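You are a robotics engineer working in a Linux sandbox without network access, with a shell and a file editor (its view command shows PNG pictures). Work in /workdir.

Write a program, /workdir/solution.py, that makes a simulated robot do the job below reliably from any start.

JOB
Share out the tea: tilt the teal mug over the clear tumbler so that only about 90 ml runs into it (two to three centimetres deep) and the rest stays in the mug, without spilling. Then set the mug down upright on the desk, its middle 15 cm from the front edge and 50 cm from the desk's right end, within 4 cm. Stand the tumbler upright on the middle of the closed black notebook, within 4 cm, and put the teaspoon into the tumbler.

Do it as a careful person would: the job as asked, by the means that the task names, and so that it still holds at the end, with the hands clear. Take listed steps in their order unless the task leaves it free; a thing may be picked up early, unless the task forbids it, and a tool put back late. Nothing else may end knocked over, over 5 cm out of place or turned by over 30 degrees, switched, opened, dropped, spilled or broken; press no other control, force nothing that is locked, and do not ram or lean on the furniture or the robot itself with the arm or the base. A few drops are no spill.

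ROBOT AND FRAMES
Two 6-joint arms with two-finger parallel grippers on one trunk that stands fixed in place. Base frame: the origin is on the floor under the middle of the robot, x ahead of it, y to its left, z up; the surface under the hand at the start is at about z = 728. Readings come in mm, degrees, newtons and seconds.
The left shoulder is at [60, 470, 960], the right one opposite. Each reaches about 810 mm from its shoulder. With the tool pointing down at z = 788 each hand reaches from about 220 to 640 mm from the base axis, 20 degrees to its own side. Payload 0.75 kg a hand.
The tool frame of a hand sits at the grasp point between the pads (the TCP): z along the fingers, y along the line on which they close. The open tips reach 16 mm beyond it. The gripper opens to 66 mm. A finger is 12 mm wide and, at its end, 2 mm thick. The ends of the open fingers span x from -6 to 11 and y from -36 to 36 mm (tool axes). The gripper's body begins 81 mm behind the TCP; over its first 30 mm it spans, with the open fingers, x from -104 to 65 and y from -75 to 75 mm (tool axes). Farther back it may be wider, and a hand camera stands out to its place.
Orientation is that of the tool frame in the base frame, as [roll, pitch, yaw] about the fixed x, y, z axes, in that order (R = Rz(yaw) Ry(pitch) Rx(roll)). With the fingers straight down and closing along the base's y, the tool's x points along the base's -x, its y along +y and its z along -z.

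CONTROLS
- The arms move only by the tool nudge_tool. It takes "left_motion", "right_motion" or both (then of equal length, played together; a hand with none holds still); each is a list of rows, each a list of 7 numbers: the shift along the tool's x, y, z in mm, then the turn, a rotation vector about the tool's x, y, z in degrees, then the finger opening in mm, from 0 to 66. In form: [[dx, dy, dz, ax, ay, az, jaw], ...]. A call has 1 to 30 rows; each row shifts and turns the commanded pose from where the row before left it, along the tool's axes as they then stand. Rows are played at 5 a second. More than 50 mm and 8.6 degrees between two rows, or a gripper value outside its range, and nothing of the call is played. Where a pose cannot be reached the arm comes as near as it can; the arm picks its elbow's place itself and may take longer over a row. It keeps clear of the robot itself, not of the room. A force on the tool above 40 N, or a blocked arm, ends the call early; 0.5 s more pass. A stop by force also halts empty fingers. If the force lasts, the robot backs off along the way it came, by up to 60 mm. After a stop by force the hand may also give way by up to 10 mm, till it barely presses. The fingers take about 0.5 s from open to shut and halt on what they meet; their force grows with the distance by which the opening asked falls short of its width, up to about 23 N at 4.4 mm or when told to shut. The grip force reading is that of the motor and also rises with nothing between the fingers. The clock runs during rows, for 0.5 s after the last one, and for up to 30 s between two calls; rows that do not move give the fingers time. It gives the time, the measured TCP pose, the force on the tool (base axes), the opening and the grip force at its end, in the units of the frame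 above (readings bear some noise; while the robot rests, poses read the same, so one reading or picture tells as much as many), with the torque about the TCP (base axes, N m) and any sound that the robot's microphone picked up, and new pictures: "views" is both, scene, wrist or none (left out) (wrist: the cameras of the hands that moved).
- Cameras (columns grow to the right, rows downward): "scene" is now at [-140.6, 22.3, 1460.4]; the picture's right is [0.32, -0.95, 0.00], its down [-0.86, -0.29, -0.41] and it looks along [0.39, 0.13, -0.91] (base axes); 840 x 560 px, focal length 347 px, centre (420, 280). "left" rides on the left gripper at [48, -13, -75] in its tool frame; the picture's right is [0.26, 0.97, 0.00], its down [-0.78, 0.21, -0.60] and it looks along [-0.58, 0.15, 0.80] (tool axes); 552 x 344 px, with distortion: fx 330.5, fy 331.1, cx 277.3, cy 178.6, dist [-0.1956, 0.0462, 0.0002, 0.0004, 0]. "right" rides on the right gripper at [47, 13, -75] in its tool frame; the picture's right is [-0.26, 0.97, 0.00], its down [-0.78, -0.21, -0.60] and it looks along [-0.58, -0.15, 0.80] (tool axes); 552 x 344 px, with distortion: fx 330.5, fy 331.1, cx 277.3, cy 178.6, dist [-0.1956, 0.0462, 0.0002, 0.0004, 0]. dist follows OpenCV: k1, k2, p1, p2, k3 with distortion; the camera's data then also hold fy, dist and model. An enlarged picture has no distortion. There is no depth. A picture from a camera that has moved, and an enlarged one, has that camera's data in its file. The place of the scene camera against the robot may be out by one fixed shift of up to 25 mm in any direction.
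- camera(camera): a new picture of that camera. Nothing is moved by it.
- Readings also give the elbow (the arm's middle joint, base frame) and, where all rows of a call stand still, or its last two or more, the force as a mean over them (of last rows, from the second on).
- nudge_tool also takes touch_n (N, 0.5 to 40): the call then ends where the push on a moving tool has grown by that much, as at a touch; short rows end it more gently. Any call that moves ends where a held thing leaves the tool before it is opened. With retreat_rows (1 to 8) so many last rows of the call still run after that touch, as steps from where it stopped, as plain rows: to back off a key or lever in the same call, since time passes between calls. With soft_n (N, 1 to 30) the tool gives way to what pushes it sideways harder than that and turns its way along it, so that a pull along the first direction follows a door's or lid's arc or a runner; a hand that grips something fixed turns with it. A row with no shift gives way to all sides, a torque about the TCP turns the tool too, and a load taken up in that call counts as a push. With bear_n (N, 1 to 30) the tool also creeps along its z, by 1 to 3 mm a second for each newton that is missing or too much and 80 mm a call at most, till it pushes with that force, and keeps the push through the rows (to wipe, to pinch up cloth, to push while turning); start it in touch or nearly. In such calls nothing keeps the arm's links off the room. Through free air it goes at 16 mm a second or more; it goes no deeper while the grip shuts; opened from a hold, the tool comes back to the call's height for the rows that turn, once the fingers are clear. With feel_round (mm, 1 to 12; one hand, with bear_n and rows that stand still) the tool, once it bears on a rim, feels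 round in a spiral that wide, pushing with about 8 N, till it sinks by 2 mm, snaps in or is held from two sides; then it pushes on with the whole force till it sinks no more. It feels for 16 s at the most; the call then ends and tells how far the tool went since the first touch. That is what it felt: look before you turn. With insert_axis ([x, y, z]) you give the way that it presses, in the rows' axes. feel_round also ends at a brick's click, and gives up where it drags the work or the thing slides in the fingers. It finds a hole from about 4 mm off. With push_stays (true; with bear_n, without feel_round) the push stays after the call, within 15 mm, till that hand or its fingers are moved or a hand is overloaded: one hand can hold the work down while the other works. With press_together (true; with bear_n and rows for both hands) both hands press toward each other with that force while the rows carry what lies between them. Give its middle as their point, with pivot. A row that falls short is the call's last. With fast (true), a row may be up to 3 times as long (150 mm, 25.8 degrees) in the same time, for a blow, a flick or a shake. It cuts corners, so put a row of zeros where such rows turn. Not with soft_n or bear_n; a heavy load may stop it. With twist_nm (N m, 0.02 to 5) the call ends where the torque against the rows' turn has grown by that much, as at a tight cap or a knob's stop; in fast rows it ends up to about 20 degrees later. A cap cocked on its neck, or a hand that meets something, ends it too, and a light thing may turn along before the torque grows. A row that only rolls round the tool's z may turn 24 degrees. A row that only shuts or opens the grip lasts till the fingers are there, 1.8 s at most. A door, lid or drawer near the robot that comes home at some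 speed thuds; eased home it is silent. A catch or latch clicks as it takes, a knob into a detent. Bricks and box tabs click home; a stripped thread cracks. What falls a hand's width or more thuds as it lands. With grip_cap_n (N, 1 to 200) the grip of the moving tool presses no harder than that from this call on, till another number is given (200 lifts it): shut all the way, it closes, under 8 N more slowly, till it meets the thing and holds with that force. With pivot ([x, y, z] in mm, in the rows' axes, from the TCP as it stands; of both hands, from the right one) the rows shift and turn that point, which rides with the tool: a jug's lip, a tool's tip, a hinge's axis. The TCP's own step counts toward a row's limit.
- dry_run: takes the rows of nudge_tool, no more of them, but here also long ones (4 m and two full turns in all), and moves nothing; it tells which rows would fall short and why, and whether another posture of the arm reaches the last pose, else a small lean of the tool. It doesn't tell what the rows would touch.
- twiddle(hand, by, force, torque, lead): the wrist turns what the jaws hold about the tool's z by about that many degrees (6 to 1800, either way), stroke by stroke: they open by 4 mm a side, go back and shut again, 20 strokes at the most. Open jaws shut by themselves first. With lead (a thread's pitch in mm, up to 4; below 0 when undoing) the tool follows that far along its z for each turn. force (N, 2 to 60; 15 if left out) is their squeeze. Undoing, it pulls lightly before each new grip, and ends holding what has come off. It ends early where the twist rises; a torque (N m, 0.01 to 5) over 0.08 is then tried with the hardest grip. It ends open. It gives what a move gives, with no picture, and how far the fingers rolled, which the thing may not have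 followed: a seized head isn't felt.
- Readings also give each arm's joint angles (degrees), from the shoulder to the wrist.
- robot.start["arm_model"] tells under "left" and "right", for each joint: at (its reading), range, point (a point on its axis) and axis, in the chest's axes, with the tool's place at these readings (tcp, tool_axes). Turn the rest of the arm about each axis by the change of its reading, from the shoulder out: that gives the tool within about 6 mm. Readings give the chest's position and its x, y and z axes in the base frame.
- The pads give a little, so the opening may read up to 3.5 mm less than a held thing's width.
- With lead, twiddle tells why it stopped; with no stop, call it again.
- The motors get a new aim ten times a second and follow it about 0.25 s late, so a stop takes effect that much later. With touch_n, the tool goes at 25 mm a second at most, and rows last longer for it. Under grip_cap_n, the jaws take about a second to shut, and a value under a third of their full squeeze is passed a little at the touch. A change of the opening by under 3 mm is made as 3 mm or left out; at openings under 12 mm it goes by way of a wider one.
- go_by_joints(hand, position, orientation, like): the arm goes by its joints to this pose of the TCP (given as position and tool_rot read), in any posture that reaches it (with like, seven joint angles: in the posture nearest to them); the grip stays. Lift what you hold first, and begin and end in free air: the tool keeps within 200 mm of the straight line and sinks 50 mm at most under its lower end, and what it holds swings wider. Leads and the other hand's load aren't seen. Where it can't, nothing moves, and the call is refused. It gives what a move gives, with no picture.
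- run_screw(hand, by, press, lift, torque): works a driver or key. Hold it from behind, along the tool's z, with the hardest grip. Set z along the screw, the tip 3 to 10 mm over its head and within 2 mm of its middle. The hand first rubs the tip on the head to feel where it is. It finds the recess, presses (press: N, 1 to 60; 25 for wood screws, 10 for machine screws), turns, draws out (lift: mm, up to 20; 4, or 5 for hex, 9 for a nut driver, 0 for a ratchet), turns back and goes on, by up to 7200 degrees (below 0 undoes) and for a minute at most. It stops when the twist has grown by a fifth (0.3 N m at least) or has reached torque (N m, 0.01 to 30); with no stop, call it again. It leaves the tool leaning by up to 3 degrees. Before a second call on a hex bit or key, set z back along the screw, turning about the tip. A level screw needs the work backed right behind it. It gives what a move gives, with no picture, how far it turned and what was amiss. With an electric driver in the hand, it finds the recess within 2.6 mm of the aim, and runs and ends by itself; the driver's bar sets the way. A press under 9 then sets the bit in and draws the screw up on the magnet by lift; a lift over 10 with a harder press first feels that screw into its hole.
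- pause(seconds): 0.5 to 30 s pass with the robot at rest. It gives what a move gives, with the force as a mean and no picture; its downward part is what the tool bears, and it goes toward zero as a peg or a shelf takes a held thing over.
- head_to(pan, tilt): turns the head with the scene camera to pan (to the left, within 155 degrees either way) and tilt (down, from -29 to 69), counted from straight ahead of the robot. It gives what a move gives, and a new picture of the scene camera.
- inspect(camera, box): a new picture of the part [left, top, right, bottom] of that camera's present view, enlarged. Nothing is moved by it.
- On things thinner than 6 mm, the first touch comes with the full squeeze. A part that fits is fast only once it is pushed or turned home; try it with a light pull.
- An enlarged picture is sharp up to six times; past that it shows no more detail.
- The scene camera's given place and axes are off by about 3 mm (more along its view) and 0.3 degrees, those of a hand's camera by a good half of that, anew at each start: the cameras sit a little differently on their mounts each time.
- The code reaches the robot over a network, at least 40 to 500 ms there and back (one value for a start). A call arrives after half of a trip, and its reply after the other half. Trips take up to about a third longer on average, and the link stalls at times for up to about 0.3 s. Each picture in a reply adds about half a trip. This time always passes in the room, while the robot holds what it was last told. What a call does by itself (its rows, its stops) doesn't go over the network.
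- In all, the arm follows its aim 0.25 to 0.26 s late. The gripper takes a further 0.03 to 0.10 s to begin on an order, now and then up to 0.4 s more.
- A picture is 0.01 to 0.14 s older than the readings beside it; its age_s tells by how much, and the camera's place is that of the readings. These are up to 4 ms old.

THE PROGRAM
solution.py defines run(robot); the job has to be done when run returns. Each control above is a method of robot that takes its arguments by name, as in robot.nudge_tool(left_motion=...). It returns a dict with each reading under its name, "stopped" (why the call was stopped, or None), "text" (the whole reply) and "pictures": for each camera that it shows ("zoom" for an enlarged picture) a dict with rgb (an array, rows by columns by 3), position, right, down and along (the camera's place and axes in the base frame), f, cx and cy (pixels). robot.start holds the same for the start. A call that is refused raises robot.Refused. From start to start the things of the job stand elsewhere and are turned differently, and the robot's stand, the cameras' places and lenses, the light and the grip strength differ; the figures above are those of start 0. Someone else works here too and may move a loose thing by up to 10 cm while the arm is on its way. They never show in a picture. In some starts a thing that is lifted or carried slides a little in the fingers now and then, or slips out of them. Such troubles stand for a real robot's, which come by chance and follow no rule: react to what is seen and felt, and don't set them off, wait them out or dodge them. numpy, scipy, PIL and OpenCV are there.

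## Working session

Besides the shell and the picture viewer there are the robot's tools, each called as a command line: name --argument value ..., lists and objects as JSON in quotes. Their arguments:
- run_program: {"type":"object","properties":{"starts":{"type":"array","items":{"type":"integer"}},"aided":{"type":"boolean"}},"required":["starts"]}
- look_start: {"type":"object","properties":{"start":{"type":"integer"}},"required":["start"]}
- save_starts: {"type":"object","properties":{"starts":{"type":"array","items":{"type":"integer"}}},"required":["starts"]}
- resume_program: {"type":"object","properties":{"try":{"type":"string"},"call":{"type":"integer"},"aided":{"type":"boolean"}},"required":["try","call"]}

Start 0 reads:
clock: 0.0
left_position: [285.7, 50.0, 1066.2]
left_tool_rot: [179.3, -0.3, 179.9]
left_force: [-0.2, 0.4, 0.8]
left_torque: [0.02, 0.0, 0.01]
left_width: 66.0
left_grasp_force: 0.1
left_joint angles: [61.7, 26.3, 0.0, 51.5, 0.0, 103.0, 61.6]
left_elbow: [147.9, 306.0, 1203.0]
right_position: [343.1, -238.9, 1049.5]
right_tool_rot: [-179.7, -0.5, -179.9]
right_force: [0.0, 0.2, 0.3]
right_torque: [0.01, -0.06, -0.03]
right_width: 66.0
right_grasp_force: 0.1
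right_joint angles: [39.2, 1.6, 0.0, 90.1, 0.1, 88.9, 39.1]
right_elbow: [112.1, -426.8, 1258.0]
chest position: [-0.0, 0.1, 960.0]
chest axes: [[1.0, -0.0002, 0.0], [0.0002, 1.0, 0.0], [0.0, 0.0, 1.0]]
head pan, tilt: [18.6, 65.8]
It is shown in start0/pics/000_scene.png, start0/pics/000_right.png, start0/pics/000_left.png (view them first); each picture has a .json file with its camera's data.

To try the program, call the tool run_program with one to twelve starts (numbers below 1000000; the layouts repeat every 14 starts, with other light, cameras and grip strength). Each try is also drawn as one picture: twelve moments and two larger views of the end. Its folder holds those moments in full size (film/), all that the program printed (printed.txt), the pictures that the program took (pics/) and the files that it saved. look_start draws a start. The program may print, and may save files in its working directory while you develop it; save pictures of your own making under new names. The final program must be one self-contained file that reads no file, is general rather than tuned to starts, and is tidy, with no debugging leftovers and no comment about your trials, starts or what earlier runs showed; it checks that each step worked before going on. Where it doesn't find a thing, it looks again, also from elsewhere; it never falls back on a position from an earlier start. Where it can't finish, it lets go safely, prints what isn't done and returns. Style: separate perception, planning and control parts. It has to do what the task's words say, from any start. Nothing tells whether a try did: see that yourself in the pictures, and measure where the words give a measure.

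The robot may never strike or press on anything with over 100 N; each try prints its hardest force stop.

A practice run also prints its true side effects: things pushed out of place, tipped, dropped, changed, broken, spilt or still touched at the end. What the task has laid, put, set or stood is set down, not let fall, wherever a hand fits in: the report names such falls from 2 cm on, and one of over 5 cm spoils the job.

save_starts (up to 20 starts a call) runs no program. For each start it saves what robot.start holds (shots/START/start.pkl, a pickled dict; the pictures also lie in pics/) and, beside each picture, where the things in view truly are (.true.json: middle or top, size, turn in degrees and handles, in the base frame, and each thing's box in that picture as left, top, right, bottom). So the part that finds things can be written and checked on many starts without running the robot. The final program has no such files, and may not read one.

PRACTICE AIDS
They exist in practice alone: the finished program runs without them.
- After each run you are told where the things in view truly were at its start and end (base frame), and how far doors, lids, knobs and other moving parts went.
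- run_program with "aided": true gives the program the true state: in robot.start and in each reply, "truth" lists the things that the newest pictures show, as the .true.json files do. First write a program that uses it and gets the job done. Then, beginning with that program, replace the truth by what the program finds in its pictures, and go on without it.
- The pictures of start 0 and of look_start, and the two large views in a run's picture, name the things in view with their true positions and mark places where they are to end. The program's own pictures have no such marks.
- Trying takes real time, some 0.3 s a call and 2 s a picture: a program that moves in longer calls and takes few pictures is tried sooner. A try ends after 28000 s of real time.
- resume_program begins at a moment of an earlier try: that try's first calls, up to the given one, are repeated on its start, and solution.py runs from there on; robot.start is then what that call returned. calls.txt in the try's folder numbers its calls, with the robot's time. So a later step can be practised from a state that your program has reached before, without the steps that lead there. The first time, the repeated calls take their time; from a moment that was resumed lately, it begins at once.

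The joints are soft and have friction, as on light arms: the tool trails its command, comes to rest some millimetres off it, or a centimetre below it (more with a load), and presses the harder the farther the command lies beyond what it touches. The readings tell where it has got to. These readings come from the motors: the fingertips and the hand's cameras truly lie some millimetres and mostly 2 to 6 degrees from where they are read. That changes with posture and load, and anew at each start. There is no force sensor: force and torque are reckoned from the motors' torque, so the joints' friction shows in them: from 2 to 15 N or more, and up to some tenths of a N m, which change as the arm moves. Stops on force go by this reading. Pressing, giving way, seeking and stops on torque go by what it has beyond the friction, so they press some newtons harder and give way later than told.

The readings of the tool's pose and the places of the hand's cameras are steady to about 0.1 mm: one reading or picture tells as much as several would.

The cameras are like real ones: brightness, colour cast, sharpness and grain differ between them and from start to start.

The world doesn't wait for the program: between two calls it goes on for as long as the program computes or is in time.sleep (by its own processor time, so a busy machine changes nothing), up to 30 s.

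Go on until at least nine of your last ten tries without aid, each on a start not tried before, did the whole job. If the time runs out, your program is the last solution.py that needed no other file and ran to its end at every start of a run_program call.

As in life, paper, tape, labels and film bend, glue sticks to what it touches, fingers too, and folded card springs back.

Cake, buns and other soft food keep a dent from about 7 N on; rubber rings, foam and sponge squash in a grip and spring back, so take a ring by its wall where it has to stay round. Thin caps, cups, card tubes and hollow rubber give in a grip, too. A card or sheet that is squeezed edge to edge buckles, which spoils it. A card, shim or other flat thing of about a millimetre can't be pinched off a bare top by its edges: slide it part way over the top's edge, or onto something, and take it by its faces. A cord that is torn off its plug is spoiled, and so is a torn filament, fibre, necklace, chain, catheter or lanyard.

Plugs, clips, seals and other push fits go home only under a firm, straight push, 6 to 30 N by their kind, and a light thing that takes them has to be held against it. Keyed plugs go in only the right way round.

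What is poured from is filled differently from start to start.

```bash
cd /workdir; ls -laR . | head -50; cat start0/pics/*.json; nproc; free -g; python3 -c "import sys,cv2,numpy,scipy;print(sys.version,cv2.__version__,numpy.__version__,scipy.__version__)"; pip list 2>/dev/null
```

```text
.:
total 16
drwxr-xr-x  4 agent agent 4096 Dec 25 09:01 .
drwxr-xr-x 22 root  root  4096 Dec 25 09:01 ..
drwxr-xr-x  2 agent agent 4096 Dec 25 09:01 pics
drwxr-xr-x  3 agent agent 4096 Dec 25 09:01 start0

./pics:
total 8
drwxr-xr-x 2 agent agent 4096 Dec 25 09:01 .
drwxr-xr-x 4 agent agent 4096 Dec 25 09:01 ..

./start0:
total 12
drwxr-xr-x 3 agent agent 4096 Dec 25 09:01 .
drwxr-xr-x 4 agent agent 4096 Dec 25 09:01 ..
drwxr-xr-x 2 agent agent 4096 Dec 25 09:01 pics

./start0/pics:
total 1256
drwxr-xr-x 2 agent agent   4096 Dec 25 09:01 .
drwxr-xr-x 3 agent agent   4096 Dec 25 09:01 ..
-rw-r--r-- 1 agent agent    272 Jan  1  1970 000_left.json
-rw-r--r-- 1 agent agent 307360 Jan  1  1970 000_left.png
-rw-r--r-- 1 agent agent    275 Jan  1  1970 000_right.json
-rw-r--r-- 1 agent agent 296524 Jan  1  1970 000_right.png
-rw-r--r-- 1 agent agent    196 Jan  1  1970 000_scene.json
-rw-r--r-- 1 agent agent 651270 Jan  1  1970 000_scene.png
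{"position": [239.1, 35.7, 1141.3], "right": [-0.254, 0.9671, 0.0112], "down": [0.7797, 0.1979, 0.5941], "along": [0.5723, 0.1597, -0.8043], "f": 330.5, "cx": 277.3, "cy": 178.6, "fy": 331.1, "dist": [-0.1956, 0.0462, 0.0002, 0.0004, 0], "model": "radial", "age_s": 0.076}{"position": [296.6, -226.0, 1126.0], "right": [0.2548, 0.9669, -0.0094], "down": [0.7811, -0.2002, 0.5914], "along": [0.57, -0.1581, -0.8063], "f": 330.5, "cx": 277.3, "cy": 178.6, "fy": 331.1, "dist": [-0.1956, 0.0462, 0.0002, 0.0004, 0], "model": "radial", "age_s": 0.086}{"position": [-140.6, 22.3, 1460.4], "right": [0.3186, -0.9479, 0.0], "down": [-0.8644, -0.2905, -0.4105], "along": [0.3891, 0.1308, -0.9119], "f": 346.7, "cx": 420.0, "cy": 280.0, "age_s": 0.096}2
               total        used        free      shared  buff/cache   available
Mem:               3           0           3           0           0           3
Swap:              0           0           0
3.13.15 (main, Aug  5 2026, 12:25:43) [GCC 15.3.0] 4.12.0 2.3.5 1.16.1
```

View /workdir/start0/pics/000_scene.png

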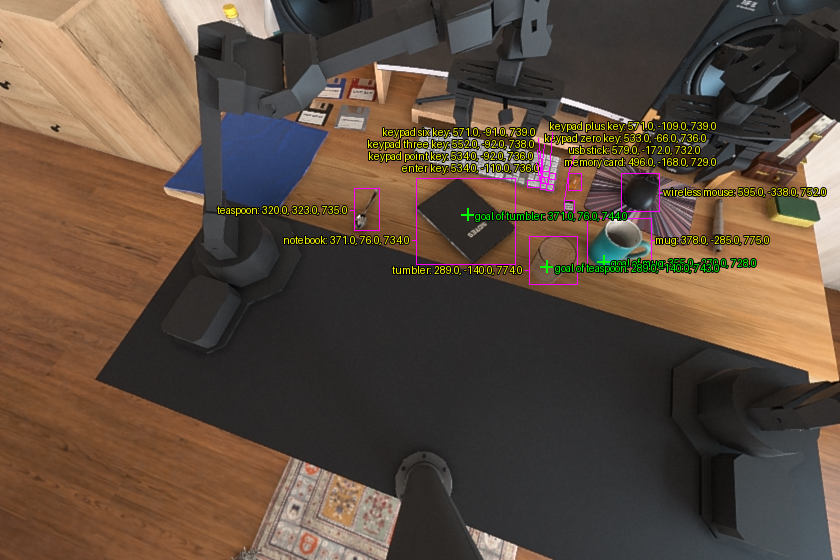

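View /workdir/start0/pics/000_right.png

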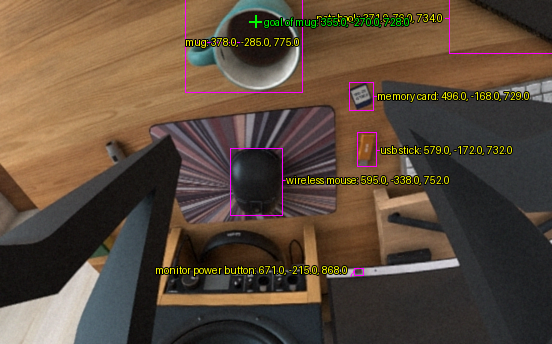

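View /workdir/start0/pics/000_left.png

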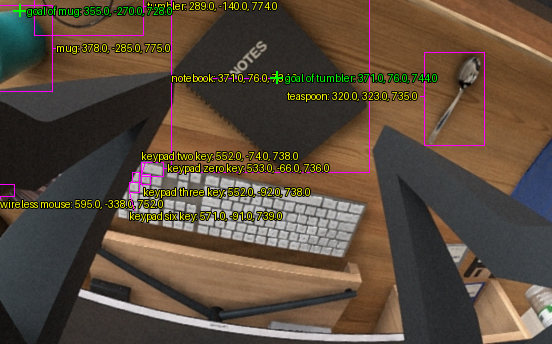

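save_starts --starts '[0,1,2,3,4,5,6,7,8,9,10,11,12,13]'

```text
shots/0: start.pkl, pics/000_scene.true.json, pics/000_right.true.json, pics/000_left.true.json
shots/1: start.pkl, pics/000_scene.true.json, pics/000_right.true.json, pics/000_left.true.json
shots/2: start.pkl, pics/000_scene.true.json, pics/000_right.true.json, pics/000_left.true.json
shots/3: start.pkl, pics/000_scene.true.json, pics/000_right.true.json, pics/000_left.true.json
shots/4: start.pkl, pics/000_scene.true.json, pics/000_right.true.json, pics/000_left.true.json
shots/5: start.pkl, pics/000_scene.true.json, pics/000_right.true.json, pics/000_left.true.json
shots/6: start.pkl, pics/000_scene.true.json, pics/000_right.true.json, pics/000_left.true.json
shots/7: start.pkl, pics/000_scene.true.json, pics/000_right.true.json, pics/000_left.true.json
shots/8: start.pkl, pics/000_scene.true.json, pics/000_right.true.json, pics/000_left.true.json
shots/9: start.pkl, pics/000_scene.true.json, pics/000_right.true.json, pics/000_left.true.json
shots/10: start.pkl, pics/000_scene.true.json, pics/000_right.true.json, pics/000_left.true.json
shots/11: start.pkl, pics/000_scene.true.json, pics/000_right.true.json, pics/000_left.true.json
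shots/12: start.pkl, pics/000_scene.true.json, pics/000_right.true.json, pics/000_left.true.json
shots/13: start.pkl, pics/000_scene.true.json, pics/000_right.true.json, pics/000_left.true.json
```

```bash
cd /workdir; ls shots/0 shots/0/pics; cat shots/0/pics/000_scene.true.json; echo; python3 -c "
import pickle
s=pickle.load(open('shots/0/start.pkl','rb'))
for k,v in s.items():
    if k=='pictures':
        for c,p in v.items(): print(c,{a:(b if a!='rgb' else b.shape) for a,b in p.items()})
    else: print(k,':',v)
"
```

```text
shots/0:
pics
start.pkl

shots/0/pics:
000_left.json
000_left.png
000_left.true.json
000_right.json
000_right.png
000_right.true.json
000_scene.json
000_scene.png
000_scene.true.json
{"time_s": 0.0, "things": [{"name": "mug", "centre": [378.0, -285.0, 775.0], "size": [116.0, 78.0, 95.0], "yaw": -93.0, "tilt": 0, "foot_top_z": [728.0, 823.0], "handles": [[376.0, -338.0, 783.0]], "box": [587, 218, 651, 267]}, {"name": "tumbler", "centre": [289.0, -140.0, 774.0], "size": [80.0, 78.0, 92.0], "yaw": -37.0, "tilt": 0, "foot_top_z": [728.0, 820.0], "box": [529, 236, 577, 284]}, {"name": "desk front", "top": [335.0, -100.0, 728.0], "size": [1220.0, 220.0], "yaw": -90.0}, {"name": "notebook", "centre": [371.0, 76.0, 734.0], "size": [155.0, 210.0, 13.0], "yaw": 149.0, "tilt": 0, "foot_top_z": [728.0, 741.0], "box": [416, 178, 515, 264]}, {"name": "teaspoon", "centre": [320.0, 323.0, 735.0], "size": [140.0, 29.0, 14.0], "yaw": -180.0, "tilt": 0, "foot_top_z": [728.0, 742.0], "handles": [[339.0, 323.0, 735.0]], "box": [354, 188, 379, 230]}, {"name": "memory card", "centre": [496.0, -168.0, 729.0], "size": [24.0, 2.0, 32.0], "yaw": -78.0, "tilt": 90, "foot_top_z": [728.0, 730.0], "box": [564, 200, 574, 212]}, {"name": "monitor power button", "centre": [671.0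, -215.0, 868.0], "handles": [[670.0, -215.0, 868.0]], "moves": "slides", "axis": [1.0, 0.0, 0.0], "now": -0.0, "shut_open": [0.0, 2.0]}, {"name": "enter key", "centre": [534.0, -110.0, 736.0], "handles": [[534.0, -110.0, 738.0]], "moves": "slides", "axis": [0.08, 0.0, -1.0], "now": -0.0, "shut_open": [0.0, 2.0], "box": [546, 184, 553, 190]}, {"name": "keypad point key", "centre": [534.0, -92.0, 736.0], "handles": [[534.0, -92.0, 738.0]], "moves": "slides", "axis": [0.08, 0.0, -1.0], "now": -0.0, "shut_open": [0.0, 2.0], "box": [540, 183, 546, 189]}, {"name": "usb stick", "centre": [579.0, -172.0, 732.0], "size": [18.0, 8.0, 55.0], "yaw": -105.0, "tilt": 90, "foot_top_z": [728.0, 736.0], "box": [568, 173, 581, 190]}, {"name": "keypad three key", "centre": [552.0, -92.0, 738.0], "handles": [[553.0, -92.0, 739.0]], "moves": "slides", "axis": [0.08, 0.0, -1.0], "now": -0.0, "shut_open": [0.0, 2.0], "box": [541, 177, 548, 183]}, {"name": "wireless mouse", "centre": [595.0, -338.0, 752.0], "size": [78.0, 120.0, 43.0], "yaw": -104.0, "tilt": 0, "foot_top_z": [731.0, 774.0], "box": [621, 173, 659, 211]}, {"name": "keypad zero key", "centre": [533.0, -66.0, 736.0], "handles": [[533.0, -66.0, 738.0]], "moves": "slides", "axis": [0.08, 0.0, -1.0], "now": -0.0, "shut_open": [0.0, 2.0], "box": [527, 180, 540, 187]}, {"name": "keypad plus key", "centre": [571.0, -109.0, 739.0], "handles": [[572.0, -109.0, 741.0]], "moves": "slides", "axis": [0.08, 0.0, -1.0], "now": -0.0, "shut_open": [0.0, 2.0], "box": [549, 173, 555, 179]}, {"name": "keypad two key", "centre": [552.0, -74.0, 738.0], "handles": [[552.0, -74.0, 739.0]], "moves": "slides", "axis": [0.08, 0.0, -1.0], "now": -0.0, "shut_open": [0.0, 2.0]}, {"name": "keypad six key", "centre": [571.0, -91.0, 739.0], "handles": [[571.0, -91.0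, 741.0]], "moves": "slides", "axis": [0.08, 0.0, -1.0], "now": -0.0, "shut_open": [0.0, 2.0], "box": [542, 171, 549, 177]}]}
stopped : None
text : clock: 0.0
left_position: [285.7, 50.0, 1066.2]
left_tool_rot: [179.3, -0.3, 179.9]
left_force: [-0.2, 0.4, 0.8]
left_torque: [0.02, 0.0, 0.01]
left_width: 66.0
left_grasp_force: 0.1
left_joint angles: [61.7, 26.3, 0.0, 51.5, 0.0, 103.0, 61.6]
left_elbow: [147.9, 306.0, 1203.0]
right_position: [343.1, -238.9, 1049.5]
right_tool_rot: [-179.7, -0.5, -179.9]
right_force: [0.0, 0.2, 0.3]
right_torque: [0.01, -0.06, -0.03]
right_width: 66.0
right_grasp_force: 0.1
right_joint angles: [39.2, 1.6, 0.0, 90.1, 0.1, 88.9, 39.1]
right_elbow: [112.1, -426.8, 1258.0]
chest position: [-0.0, 0.1, 960.0]
chest axes: [[1.0, -0.0002, 0.0], [0.0002, 1.0, 0.0], [0.0, 0.0, 1.0]]
head pan, tilt: [18.6, 65.8]
clock : 0.0
left_position : [285.7, 50.0, 1066.2]
left_tool_rot : [179.3, -0.3, 179.9]
left_force : [-0.2, 0.4, 0.8]
left_torque : [0.02, 0.0, 0.01]
left_width : 66.0
left_grasp_force : 0.1
left_joint angles : [61.7, 26.3, 0.0, 51.5, 0.0, 103.0, 61.6]
left_elbow : [147.9, 306.0, 1203.0]
right_position : [343.1, -238.9, 1049.5]
right_tool_rot : [-179.7, -0.5, -179.9]
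right_force : [0.0, 0.2, 0.3]
right_torque : [0.01, -0.06, -0.03]
right_width : 66.0
right_grasp_force : 0.1
right_joint angles : [39.2, 1.6, 0.0, 90.1, 0.1, 88.9, 39.1]
right_elbow : [112.1, -426.8, 1258.0]
chest position : [-0.0, 0.1, 960.0]
chest axes : [[1.0, -0.0002, 0.0], [0.0002, 1.0, 0.0], [0.0, 0.0, 1.0]]
head pan, tilt : [18.6, 65.8]
scene {'position': array([-140.6,   22.3, 1460.4]), 'right': array([ 0.3186, -0.9479,  0.    ]), 'down': array([-0.8644, -0.2905, -0.4105]), 'along': array([ 0.3891,  0.1308, -0.9119]), 'f': 346.7, 'cx': 420.0, 'cy': 280.0, 'age_s': 0.096, 'rgb': (560, 840, 3)}
right {'position': array([ 296.6, -226. , 1126. ]), 'right': array([ 0.2548,  0.9669, -0.0094]), 'down': array([ 0.7811, -0.2002,  0.5914]), 'along': array([ 0.57  , -0.1581, -0.8063]), 'f': 330.5, 'cx': 277.3, 'cy': 178.6, 'fy': 331.1, 'dist': array([-0.1956,  0.0462,  0.0002,  0.0004,  0.    ]), 'model': 'radial', 'age_s': 0.086, 'rgb': (344, 552, 3)}
left {'position': array([ 239.1,   35.7, 1141.3]), 'right': array([-0.254 ,  0.9671,  0.0112]), 'down': array([0.7797, 0.1979, 0.5941]), 'along': array([ 0.5723,  0.1597, -0.8043]), 'f': 330.5, 'cx': 277.3, 'cy': 178.6, 'fy': 331.1, 'dist': array([-0.1956,  0.0462,  0.0002,  0.0004,  0.    ]), 'model': 'radial', 'age_s': 0.076, 'rgb': (344, 552, 3)}
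arm_model : {'left': {'at': [61.74, 26.28, 0.0, 51.49, 0.03, 102.99, 61.59], 'range': [[-175.0, 175.0], [-104.0, 70.0], [0.0, 0.0], [2.0, 178.0], [-175.0, 175.0], [-105.0, 126.0], [-175.0, 175.0]], 'point': [[60.0, 470.0, -48.0], [60.0, 470.0, 0.0], [60.0, 470.0, 0.0], [148.2, 306.0, 242.6], [240.7, 133.8, 285.0], [287.0, 47.7, 306.2], [286.3, 48.9, 201.4]], 'axis': [[0.0, 0.0, -1.0], [0.8808, 0.4735, 0.0], [0.0, 0.0, 0.0], [0.8808, 0.4735, 0.0], [-0.4628, 0.8608, -0.2118], [0.8808, 0.4734, -0.0005], [0.0068, -0.0114, 0.9999]], 'slides': [False, False, False, False, False, False, False], 'tcp': [285.7, 50.0, 106.4], 'tool_axes': [[-1.0, 0.0018, 0.006], [0.0018, 0.9999, 0.0114], [-0.006, 0.0114, -0.9999]]}, 'right': {'at': [39.2, 1.58, 0.0, 90.14, 0.1, 88.93, 39.06], 'range': [[-175.0, 175.0], [-104.0, 70.0], [0.0, 0.0], [2.0, 178.0], [-175.0, 175.0], [-105.0, 126.0], [-175.0, 175.0]], 'point': [[60.0, -470.0, -48.1], [60.0, -470.0, 0.0], [60.0, -470.0, 0.0], [112.5, -427.1, 298.2], [267.5, -300.8, 292.2], [344.9, -237.6, 289.2], [343.9, -238.2, 184.5]], 'axis': [[0.0, 0.0, 1.0], [-0.632, 0.7749, 0.0], [0.0, 0.0, 0.0], [-0.632, 0.7749, 0.0], [0.7746, 0.6318, -0.03], [-0.632, 0.775, 0.0017], [-0.0099, -0.0059, -0.9999]], 'slides': [False, False, False, False, False, False, False], 'tcp': [343.0, -238.8, 89.5], 'tool_axes': [[-1.0, -0.0015, 0.0092], [-0.0016, 1.0, -0.0058], [-0.0091, -0.0059, -0.9999]]}}
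```

```bash
cd /workdir; python3 -c "
import pickle,json,cv2,numpy as np
ims=[]
for i in range(14):
    s=pickle.load(open(f'shots/{i}/start.pkl','rb'))
    t=json.load(open(f'shots/{i}/pics/000_scene.true.json'))
    print(i, s['left_position'], s['right_position'], s['head pan, tilt'], s['pictures']['scene']['position'], s['pictures']['scene']['f'],s['chest position'])
    for th in t['things']:
        if 'key' in th['name'] or 'button' in th['name']: continue
        print('   ',th['name'],th.get('centre',th.get('top')),th.get('size'),th.get('yaw'),th.get('handles',''))
    ims.append(s['pictures']['scene']['rgb'][:,:,::-1])
for k in range(4):
    l=ims[4*k:4*k+4]
    while len(l)<4: l.append(np.zeros_like(l[0]))
    cv2.imwrite(f'/tmp/m{k}.png',np.vstack([np.hstack(l[:2]),np.hstack(l[2:])]))
"
```

```text
0 [285.7, 50.0, 1066.2] [343.1, -238.9, 1049.5] [18.6, 65.8] [-140.6   22.3 1460.4] 346.7 [-0.0, 0.1, 960.0]
    mug [378.0, -285.0, 775.0] [116.0, 78.0, 95.0] -93.0 [[376.0, -338.0, 783.0]]
    tumbler [289.0, -140.0, 774.0] [80.0, 78.0, 92.0] -37.0 
    desk front [335.0, -100.0, 728.0] [1220.0, 220.0] -90.0 
    notebook [371.0, 76.0, 734.0] [155.0, 210.0, 13.0] 149.0 
    teaspoon [320.0, 323.0, 735.0] [140.0, 29.0, 14.0] -180.0 [[339.0, 323.0, 735.0]]
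    memory card [496.0, -168.0, 729.0] [24.0, 2.0, 32.0] -78.0 
    usb stick [579.0, -172.0, 732.0] [18.0, 8.0, 55.0] -105.0 
    wireless mouse [595.0, -338.0, 752.0] [78.0, 120.0, 43.0] -104.0 
1 [352.8, 31.5, 1024.0] [370.9, -273.6, 1059.7] [-3.5, 49.8] [-113.8   -5.6 1483.3] 357.0 [-0.0, -0.2, 960.1]
    mug [431.0, -298.0, 775.0] [116.0, 78.0, 95.0] 80.0 [[440.0, -246.0, 783.0]]
    tumbler [395.0, -136.0, 774.0] [80.0, 78.0, 92.0] 73.0 
    desk front [385.0, -150.0, 728.0] [1220.0, 220.0] -90.0 
    notebook [344.0, 60.0, 734.0] [155.0, 210.0, 13.0] -81.0 
    teaspoon [392.0, 299.0, 735.0] [140.0, 29.0, 14.0] -111.0 [[399.0, 317.0, 735.0]]
    space bar [579.0, 93.0, 736.0] None None [[579.0, 93.0, 738.0]]
    memory card [546.0, -218.0, 729.0] [24.0, 2.0, 32.0] -78.0 
2 [281.0, 72.2, 1047.7] [306.2, -179.0, 1076.9] [19.3, 48.2] [-117.1   31.4 1485.9] 354.3 [-0.0, 0.1, 960.0]
    mug [302.0, -214.0, 775.0] [116.0, 78.0, 95.0] 112.0 [[282.0, -165.0, 783.0]]
    tumbler [307.0, -40.0, 774.0] [80.0, 78.0, 92.0] 133.0 
    desk front [335.0, -100.0, 728.0] [1220.0, 220.0] -90.0 
    notebook [383.0, 137.0, 734.0] [155.0, 210.0, 13.0] -100.0 
    teaspoon [364.0, 315.0, 735.0] [140.0, 29.0, 14.0] 103.0 [[368.0, 296.0, 735.0]]
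    memory card [496.0, -168.0, 729.0] [24.0, 2.0, 32.0] -78.0 
    space bar [529.0, 143.0, 736.0] None None [[529.0, 143.0, 738.0]]
3 [267.3, 113.6, 1092.7] [270.8, -102.8, 1086.6] [9.5, 65.2] [-137.1   11.7 1461. ] 313.8 [-0.1, -0.1, 960.0]
    mug [407.0, -176.0, 775.0] [116.0, 78.0, 95.0] 176.0 [[354.0, -172.0, 783.0]]
    tumbler [445.0, -37.0, 774.0] [80.0, 78.0, 92.0] 7.0 
    desk front [385.0, -100.0, 728.0] [1220.0, 220.0] -90.0 
    notebook [378.0, 135.0, 734.0] [155.0, 210.0, 13.0] 93.0 
    teaspoon [452.0, 296.0, 735.0] [140.0, 29.0, 14.0] -56.0 [[441.0, 312.0, 735.0]]
4 [343.1, 87.5, 1024.4] [364.1, -205.7, 1026.9] [10.8, 51.6] [-117.5   17.  1480.4] 370.7 [0.0, 0.1, 959.9]
    mug [366.0, -262.0, 775.0] [116.0, 78.0, 95.0] -95.0 [[361.0, -315.0, 783.0]]
    tumbler [286.0, -134.0, 774.0] [80.0, 78.0, 92.0] 113.0 
    desk front [335.0, -100.0, 728.0] [1220.0, 220.0] -90.0 
    notebook [387.0, 112.0, 734.0] [155.0, 210.0, 13.0] -180.0 
    teaspoon [308.0, 350.0, 735.0] [140.0, 29.0, 14.0] -27.0 [[291.0, 359.0, 735.0]]
    memory card [496.0, -168.0, 729.0] [24.0, 2.0, 32.0] -78.0 
    space bar [529.0, 143.0, 736.0] None None [[529.0, 143.0, 738.0]]
5 [273.1, 98.4, 1092.8] [363.6, -260.8, 1049.4] [12.4, 47.3] [-112.9   20.7 1487.5] 371.2 [-0.1, 0.1, 960.0]
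    mug [446.0, -212.0, 775.0] [116.0, 78.0, 95.0] 86.0 [[450.0, -159.0, 783.0]]
    tumbler [338.0, -93.0, 774.0] [80.0, 78.0, 92.0] -162.0 
    desk front [385.0, -100.0, 728.0] [1220.0, 220.0] -90.0 
    notebook [360.0, 96.0, 734.0] [155.0, 210.0, 13.0] -82.0 
    teaspoon [289.0, 328.0, 735.0] [140.0, 29.0, 14.0] -66.0 [[281.0, 346.0, 735.0]]
    memory card [546.0, -168.0, 729.0] [24.0, 2.0, 32.0] -78.0 
    wireless mouse [645.0, -338.0, 752.0] [78.0, 120.0, 43.0] -104.0 
    usb stick [629.0, -172.0, 732.0] [18.0, 8.0, 55.0] -105.0 
    right speaker power switch [720.0, -483.0, 1109.0] None None [[717.0, -483.0, 1108.0]]
    mouse pad [630.0, -346.0, 729.0] [260.0, 200.0, 3.0] -98.0 
    input one release tab [751.0, -310.0, 857.0] None None [[750.0, -310.0, 856.0]]
    input one gain knob [746.0, -330.0, 849.0] None None [[745.0, -330.0, 849.0]]
6 [335.6, 113.1, 1025.3] [389.6, -230.1, 1026.2] [2.8, 66.2] [-137.8    3.4 1459.9] 407.1 [0.1, -0.1, 960.0]
    mug [345.0, -184.0, 775.0] [116.0, 78.0, 95.0] 23.0 [[395.0, -164.0, 783.0]]
    tumbler [331.0, -39.0, 774.0] [80.0, 78.0, 92.0] 104.0 
    desk front [335.0, -150.0, 728.0] [1220.0, 220.0] -90.0 
    notebook [392.0, 122.0, 734.0] [155.0, 210.0, 13.0] 92.0 
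    teaspoon [297.0, 301.0, 735.0] [140.0, 29.0, 14.0] -107.0 [[303.0, 320.0, 735.0]]
    memory card [496.0, -218.0, 729.0] [24.0, 2.0, 32.0] -78.0 
    usb stick [579.0, -222.0, 732.0] [18.0, 8.0, 55.0] -105.0 
    space bar [529.0, 93.0, 736.0] None None [[529.0, 93.0, 738.0]]
7 [345.1, 79.2, 1024.3] [303.9, -182.0, 1097.0] [10.1, 62.9] [-133.5   13.2 1464. ] 400.2 [-0.1, -0.1, 959.9]
    mug [301.0, -261.0, 775.0] [116.0, 78.0, 95.0] 163.0 [[249.0, -245.0, 783.0]]
    tumbler [352.0, -41.0, 774.0] [80.0, 78.0, 92.0] -109.0 
    desk front [285.0, -100.0, 728.0] [1220.0, 220.0] -90.0 
    notebook [269.0, 124.0, 734.0] [155.0, 210.0, 13.0] -86.0 
    teaspoon [351.0, 269.0, 735.0] [140.0, 29.0, 14.0] -7.0 [[332.0, 271.0, 735.0]]
    monitor screen [659.0, 80.0, 1051.0] None None [[657.0, 80.0, 1253.0]]
    space bar [479.0, 143.0, 736.0] None None [[479.0, 143.0, 738.0]]
8 [284.9, 57.0, 1061.3] [301.8, -185.9, 1084.4] [5.3, 60.0] [-128.1    7.4 1467.9] 434.7 [0.0, -0.1, 960.1]
    mug [450.0, -170.0, 775.0] [116.0, 78.0, 95.0] -28.0 [[497.0, -195.0, 783.0]]
    tumbler [310.0, -145.0, 774.0] [80.0, 78.0, 92.0] 45.0 
    desk front [385.0, -150.0, 728.0] [1220.0, 220.0] -90.0 
    notebook [423.0, 63.0, 734.0] [155.0, 210.0, 13.0] 102.0 
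    teaspoon [438.0, 366.0, 735.0] [140.0, 29.0, 14.0] 68.0 [[431.0, 348.0, 735.0]]
    memory card [546.0, -218.0, 729.0] [24.0, 2.0, 32.0] -78.0 
    space bar [579.0, 93.0, 736.0] None None [[579.0, 93.0, 738.0]]
9 [279.5, 78.0, 1064.8] [353.8, -298.4, 1107.9] [-19.6, 67.0] [-143.   -22.8 1458.9] 349.9 [0.2, -0.1, 959.9]
    mug [297.0, -211.0, 775.0] [116.0, 78.0, 95.0] 41.0 [[337.0, -175.0, 783.0]]
    tumbler [433.0, -158.0, 774.0] [80.0, 78.0, 92.0] 177.0 
    desk front [378.0, -95.0, 728.0] [1220.0, 220.0] -135.0 
    notebook [483.0, 35.0, 734.0] [155.0, 210.0, 13.0] 38.0 
    teaspoon [639.0, 270.0, 735.0] [140.0, 29.0, 14.0] 128.0 [[651.0, 255.0, 735.0]]
    right speaker power switch [344.0, -603.0, 1109.0] None None [[343.0, -601.0, 1108.0]]
    input two release tab [453.0, -527.0, 857.0] None None [[453.0, -527.0, 856.0]]
    input one gain knob [471.0, -514.0, 849.0] None None [[470.0, -513.0, 849.0]]
    input two gain knob [436.0, -539.0, 849.0] None None [[435.0, -538.0, 849.0]]
    monitor mix knob [420.0, -550.0, 848.0] None None [[420.0, -549.0, 848.0]]
    memory card [444.0, -257.0, 729.0] [24.0, 2.0, 32.0] -123.0 
    wireless mouse [394.0, -448.0, 752.0] [78.0, 120.0, 43.0] -149.0 
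    scroll wheel [409.0, -473.0, 760.0] None None 
10 [284.0, 59.5, 1049.4] [305.8, -179.9, 1087.4] [9.4, 48.2] [-112.9   15.6 1486. ] 400.4 [0.0, -0.0, 960.0]
    mug [359.0, -246.0, 775.0] [116.0, 78.0, 95.0] 139.0 [[318.0, -211.0, 783.0]]
    tumbler [323.0, -74.0, 774.0] [80.0, 78.0, 92.0] -174.0 
    desk front [335.0, -100.0, 728.0] [1220.0, 220.0] -90.0 
    notebook [357.0, 96.0, 734.0] [155.0, 210.0, 13.0] 108.0 
    teaspoon [411.0, 294.0, 735.0] [140.0, 29.0, 14.0] -72.0 [[405.0, 312.0, 735.0]]
    space bar [529.0, 143.0, 736.0] None None [[529.0, 143.0, 738.0]]
    memory card [496.0, -168.0, 729.0] [24.0, 2.0, 32.0] -78.0 
11 [338.9, 103.0, 1024.8] [316.8, -158.1, 1025.6] [-3.5, 67.2] [-139.5   -4.1 1458.7] 345.2 [0.1, 0.0, 960.0]
    mug [297.0, -190.0, 775.0] [116.0, 78.0, 95.0] 62.0 [[323.0, -143.0, 783.0]]
    tumbler [305.0, -33.0, 774.0] [80.0, 78.0, 92.0] -82.0 
    desk front [335.0, -100.0, 728.0] [1220.0, 220.0] -90.0 
    notebook [385.0, 107.0, 734.0] [155.0, 210.0, 13.0] -90.0 
    teaspoon [311.0, 321.0, 735.0] [140.0, 29.0, 14.0] 77.0 [[307.0, 302.0, 735.0]]
    space bar [529.0, 143.0, 736.0] None None [[529.0, 143.0, 738.0]]
    memory card [496.0, -168.0, 729.0] [24.0, 2.0, 32.0] -78.0 
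12 [296.8, 194.4, 1092.8] [330.1, -128.4, 1025.5] [-3.6, 60.0] [-128.    -5.  1467.8] 337.7 [0.0, -0.2, 960.3]
    mug [294.0, -145.0, 775.0] [116.0, 78.0, 95.0] 61.0 [[320.0, -99.0, 783.0]]
    tumbler [379.0, 14.0, 774.0] [80.0, 78.0, 92.0] 138.0 
    desk front [335.0, -50.0, 728.0] [1220.0, 220.0] -90.0 
    notebook [323.0, 187.0, 734.0] [155.0, 210.0, 13.0] 74.0 
    teaspoon [269.0, 402.0, 735.0] [140.0, 29.0, 14.0] 129.0 [[281.0, 387.0, 735.0]]
    memory card [496.0, -118.0, 729.0] [24.0, 2.0, 32.0] -78.0 
13 [281.6, 70.8, 1093.3] [359.8, -213.2, 1046.9] [2.4, 64.6] [-135.2    3.  1461.9] 426.8 [-0.0, 0.1, 960.0]
    mug [348.0, -197.0, 775.0] [116.0, 78.0, 95.0] -139.0 [[307.0, -232.0, 783.0]]
    tumbler [315.0, -60.0, 774.0] [80.0, 78.0, 92.0] -8.0 
    desk front [335.0, -100.0, 728.0] [1220.0, 220.0] -90.0 
    notebook [391.0, 122.0, 734.0] [155.0, 210.0, 13.0] -92.0 
    teaspoon [343.0, 312.0, 735.0] [140.0, 29.0, 14.0] -136.0 [[357.0, 326.0, 735.0]]
    memory card [496.0, -168.0, 729.0] [24.0, 2.0, 32.0] -78.0 
    usb stick [579.0, -172.0, 732.0] [18.0, 8.0, 55.0] -105.0 
```

View /tmp/m0.png

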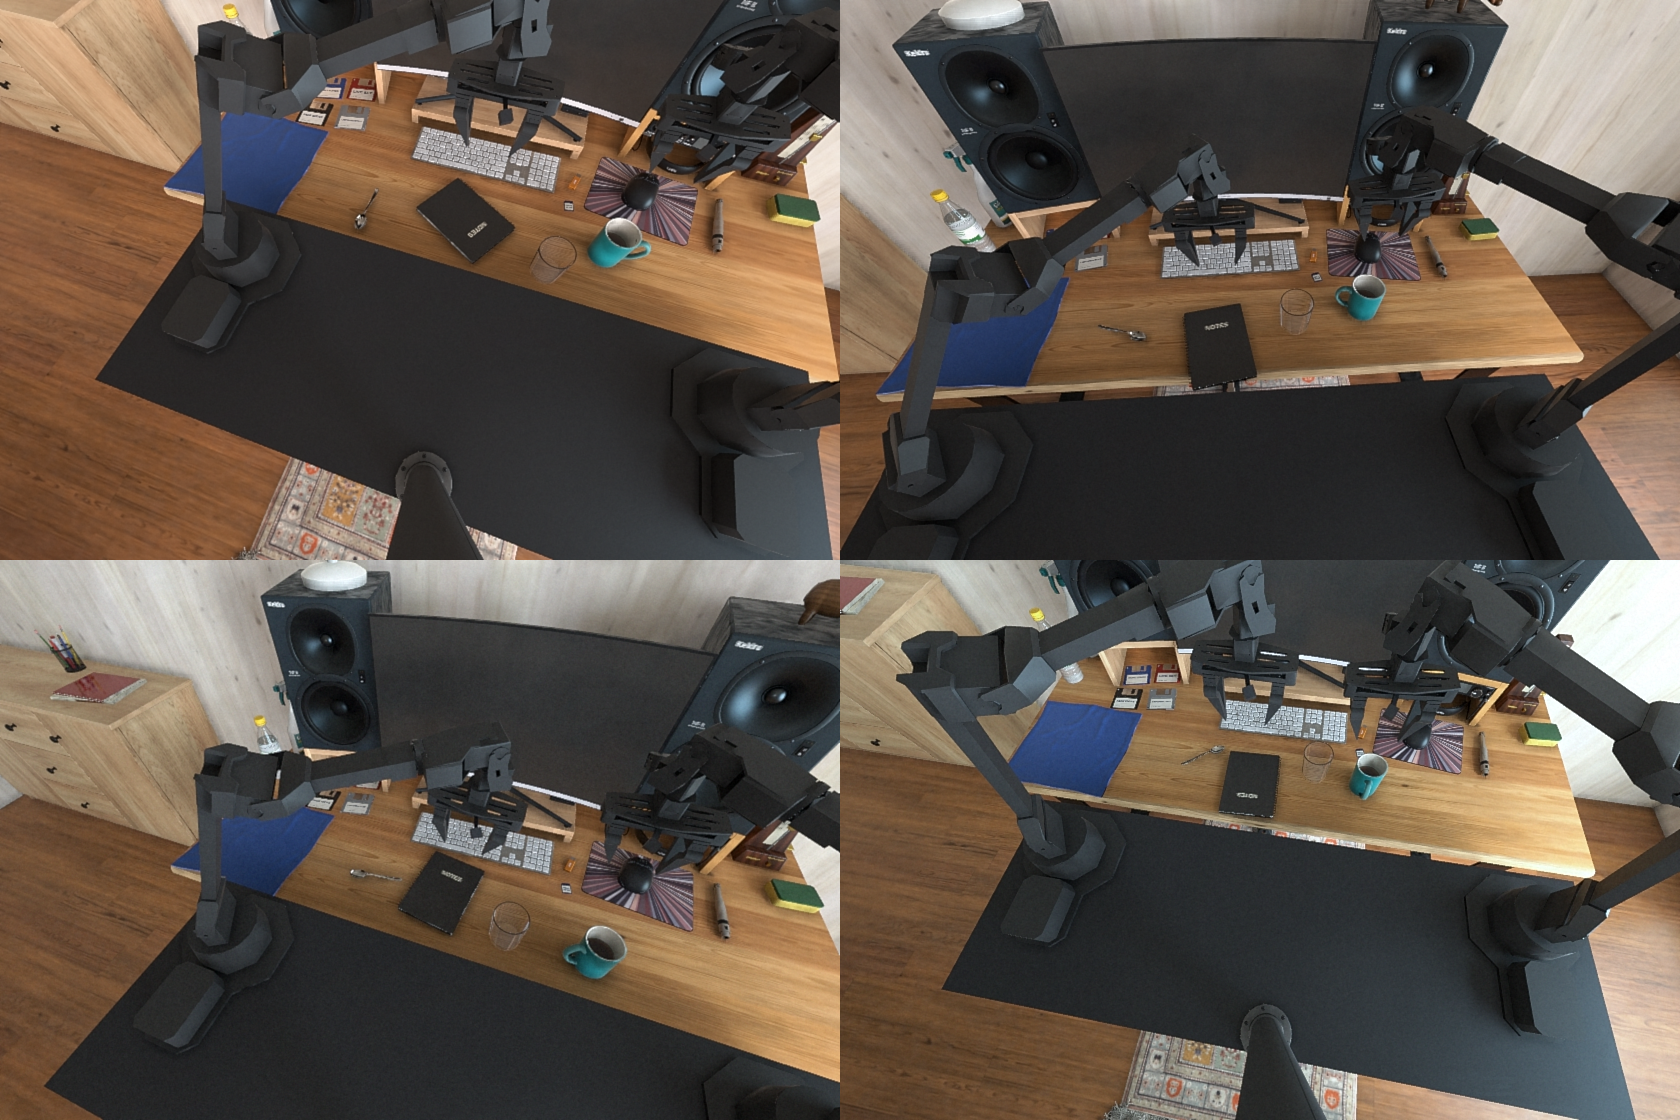

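View /tmp/m1.png

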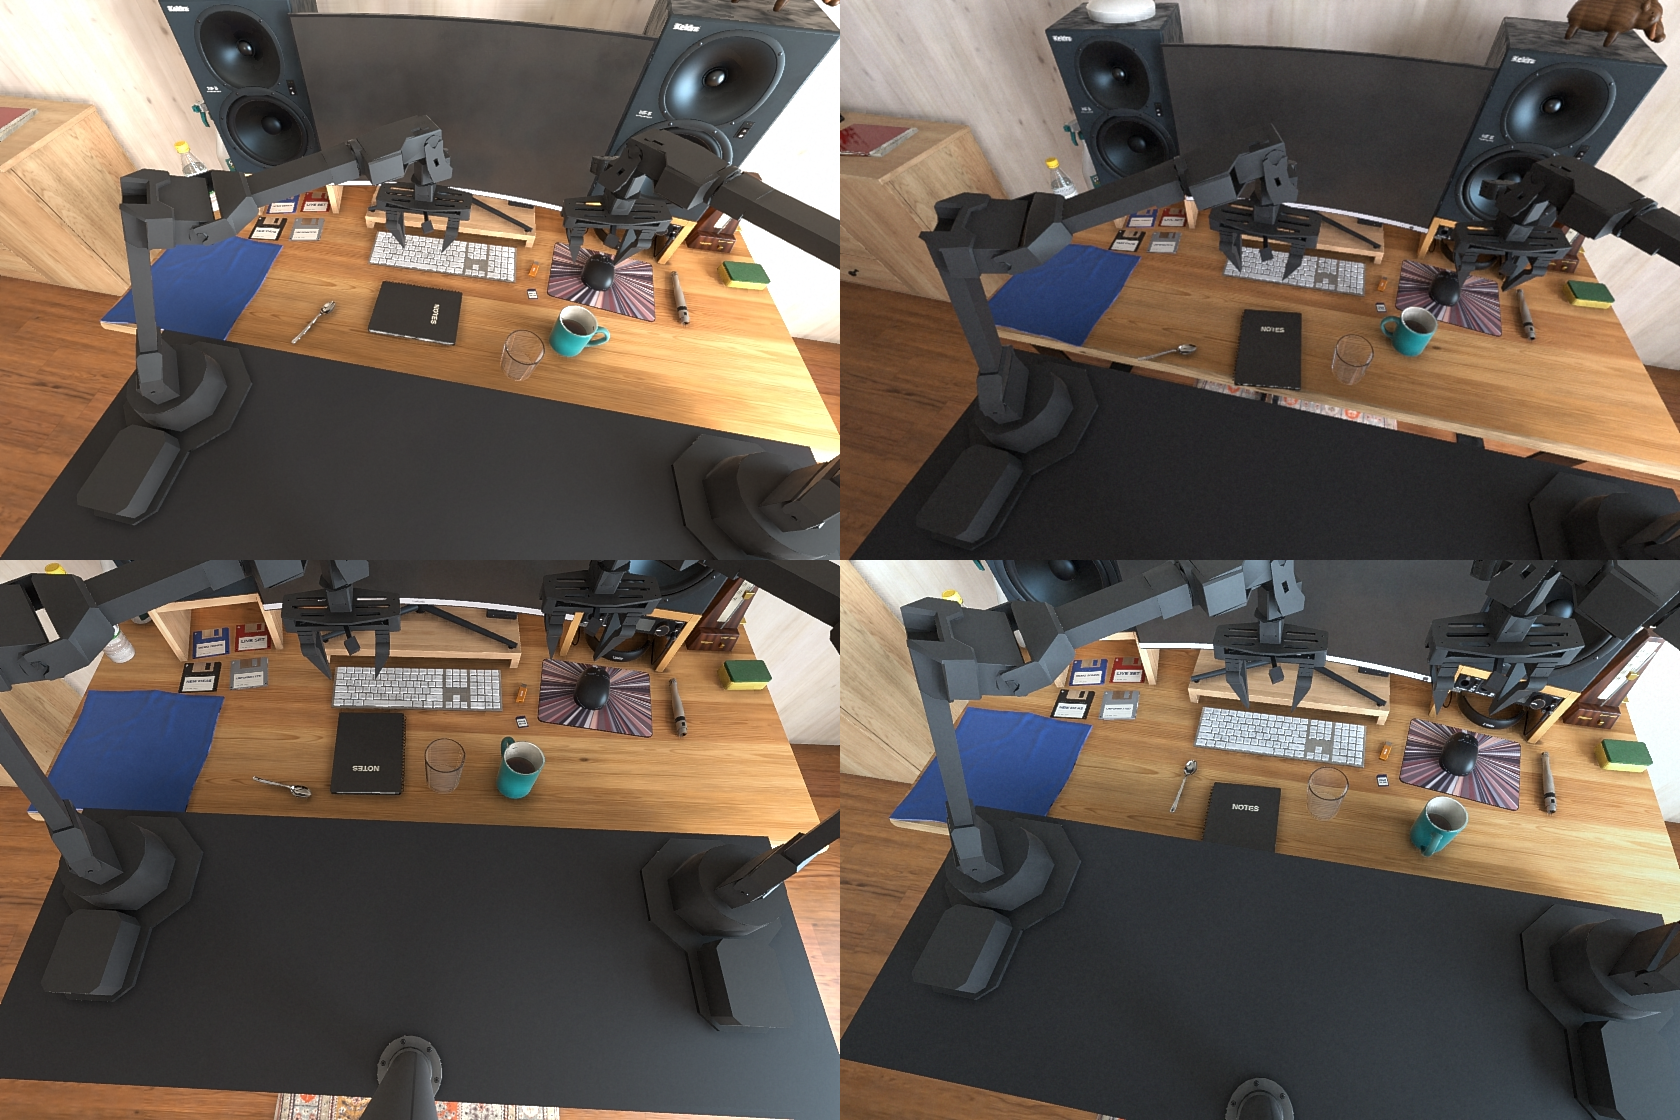

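View /tmp/m2.png

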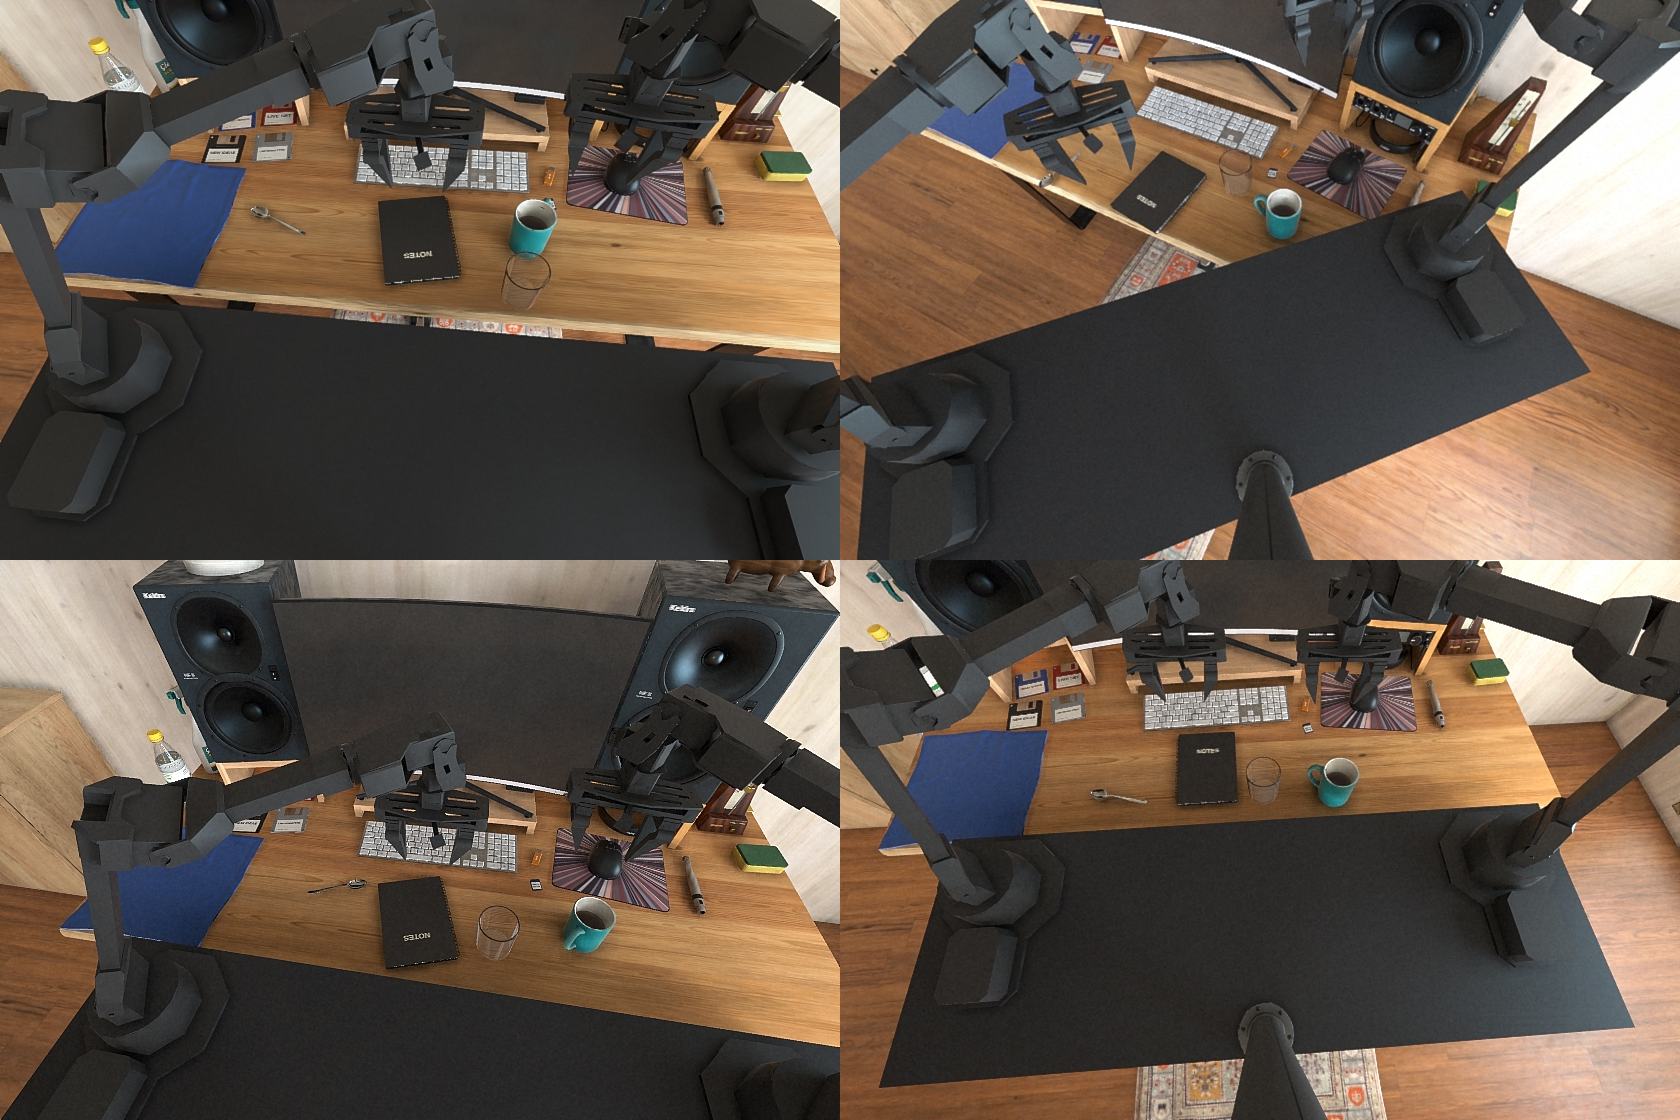

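look_start --start 9

```text
clock: 0.0
left_position: [279.5, 78.0, 1064.8]
left_tool_rot: [179.3, -0.4, 179.9]
left_force: [-1.8, 0.3, -0.4]
left_torque: [-0.04, -0.06, 0.01]
left_width: 66.0
left_grasp_force: 0.0
left_joint angles: [60.7, 19.2, 0.0, 63.0, 0.1, 98.7, 60.6]
left_elbow: [136.0, 335.1, 1224.1]
right_position: [353.8, -298.4, 1107.9]
right_tool_rot: [-179.7, -0.6, -179.9]
right_force: [0.7, 0.4, -0.8]
right_torque: [0.03, 0.0, 0.0]
right_width: 66.0
right_grasp_force: 0.0
right_joint angles: [30.3, -2.6, 0.0, 83.9, 0.1, 99.3, 30.1]
right_elbow: [100.1, -447.2, 1262.2]
chest position: [0.2, -0.1, 959.9]
chest axes: [[1.0, 0.0, 0.0], [0.0, 1.0, 0.0], [0.0, 0.0, 1.0]]
head pan, tilt: [-19.6, 67.0]
pictures: runs/002_start9/pics/000_scene.png, runs/002_start9/pics/000_right.png, runs/002_start9/pics/000_left.png
```

View /workdir/runs/002_start9/pics/000_scene.png

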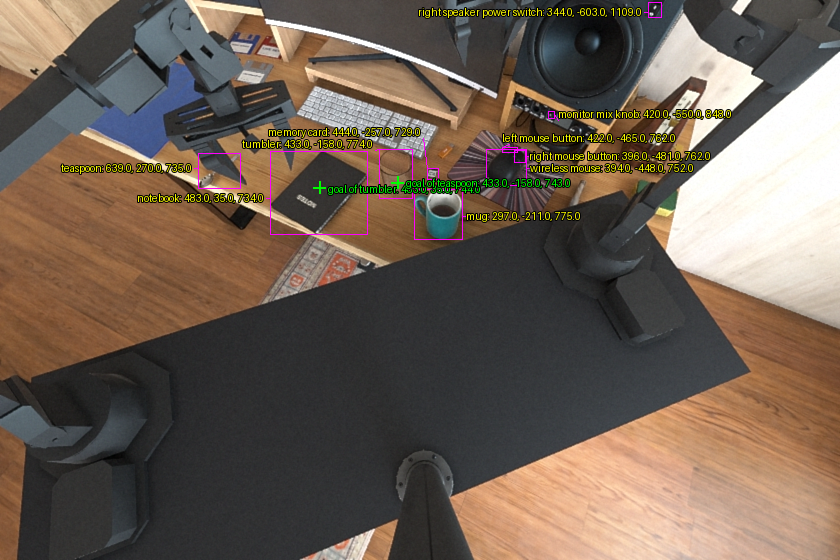

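save_starts --starts '[14,15,16,23,28,37,51,1009]'

```text
shots/14: start.pkl, pics/000_scene.true.json, pics/000_right.true.json, pics/000_left.true.json
shots/15: start.pkl, pics/000_scene.true.json, pics/000_right.true.json, pics/000_left.true.json
shots/16: start.pkl, pics/000_scene.true.json, pics/000_right.true.json, pics/000_left.true.json
shots/23: start.pkl, pics/000_scene.true.json, pics/000_right.true.json, pics/000_left.true.json
shots/28: start.pkl, pics/000_scene.true.json, pics/000_right.true.json, pics/000_left.true.json
shots/37: start.pkl, pics/000_scene.true.json, pics/000_right.true.json, pics/000_left.true.json
shots/51: start.pkl, pics/000_scene.true.json, pics/000_right.true.json, pics/000_left.true.json
shots/1009: start.pkl, pics/000_scene.true.json, pics/000_right.true.json, pics/000_left.true.json
```

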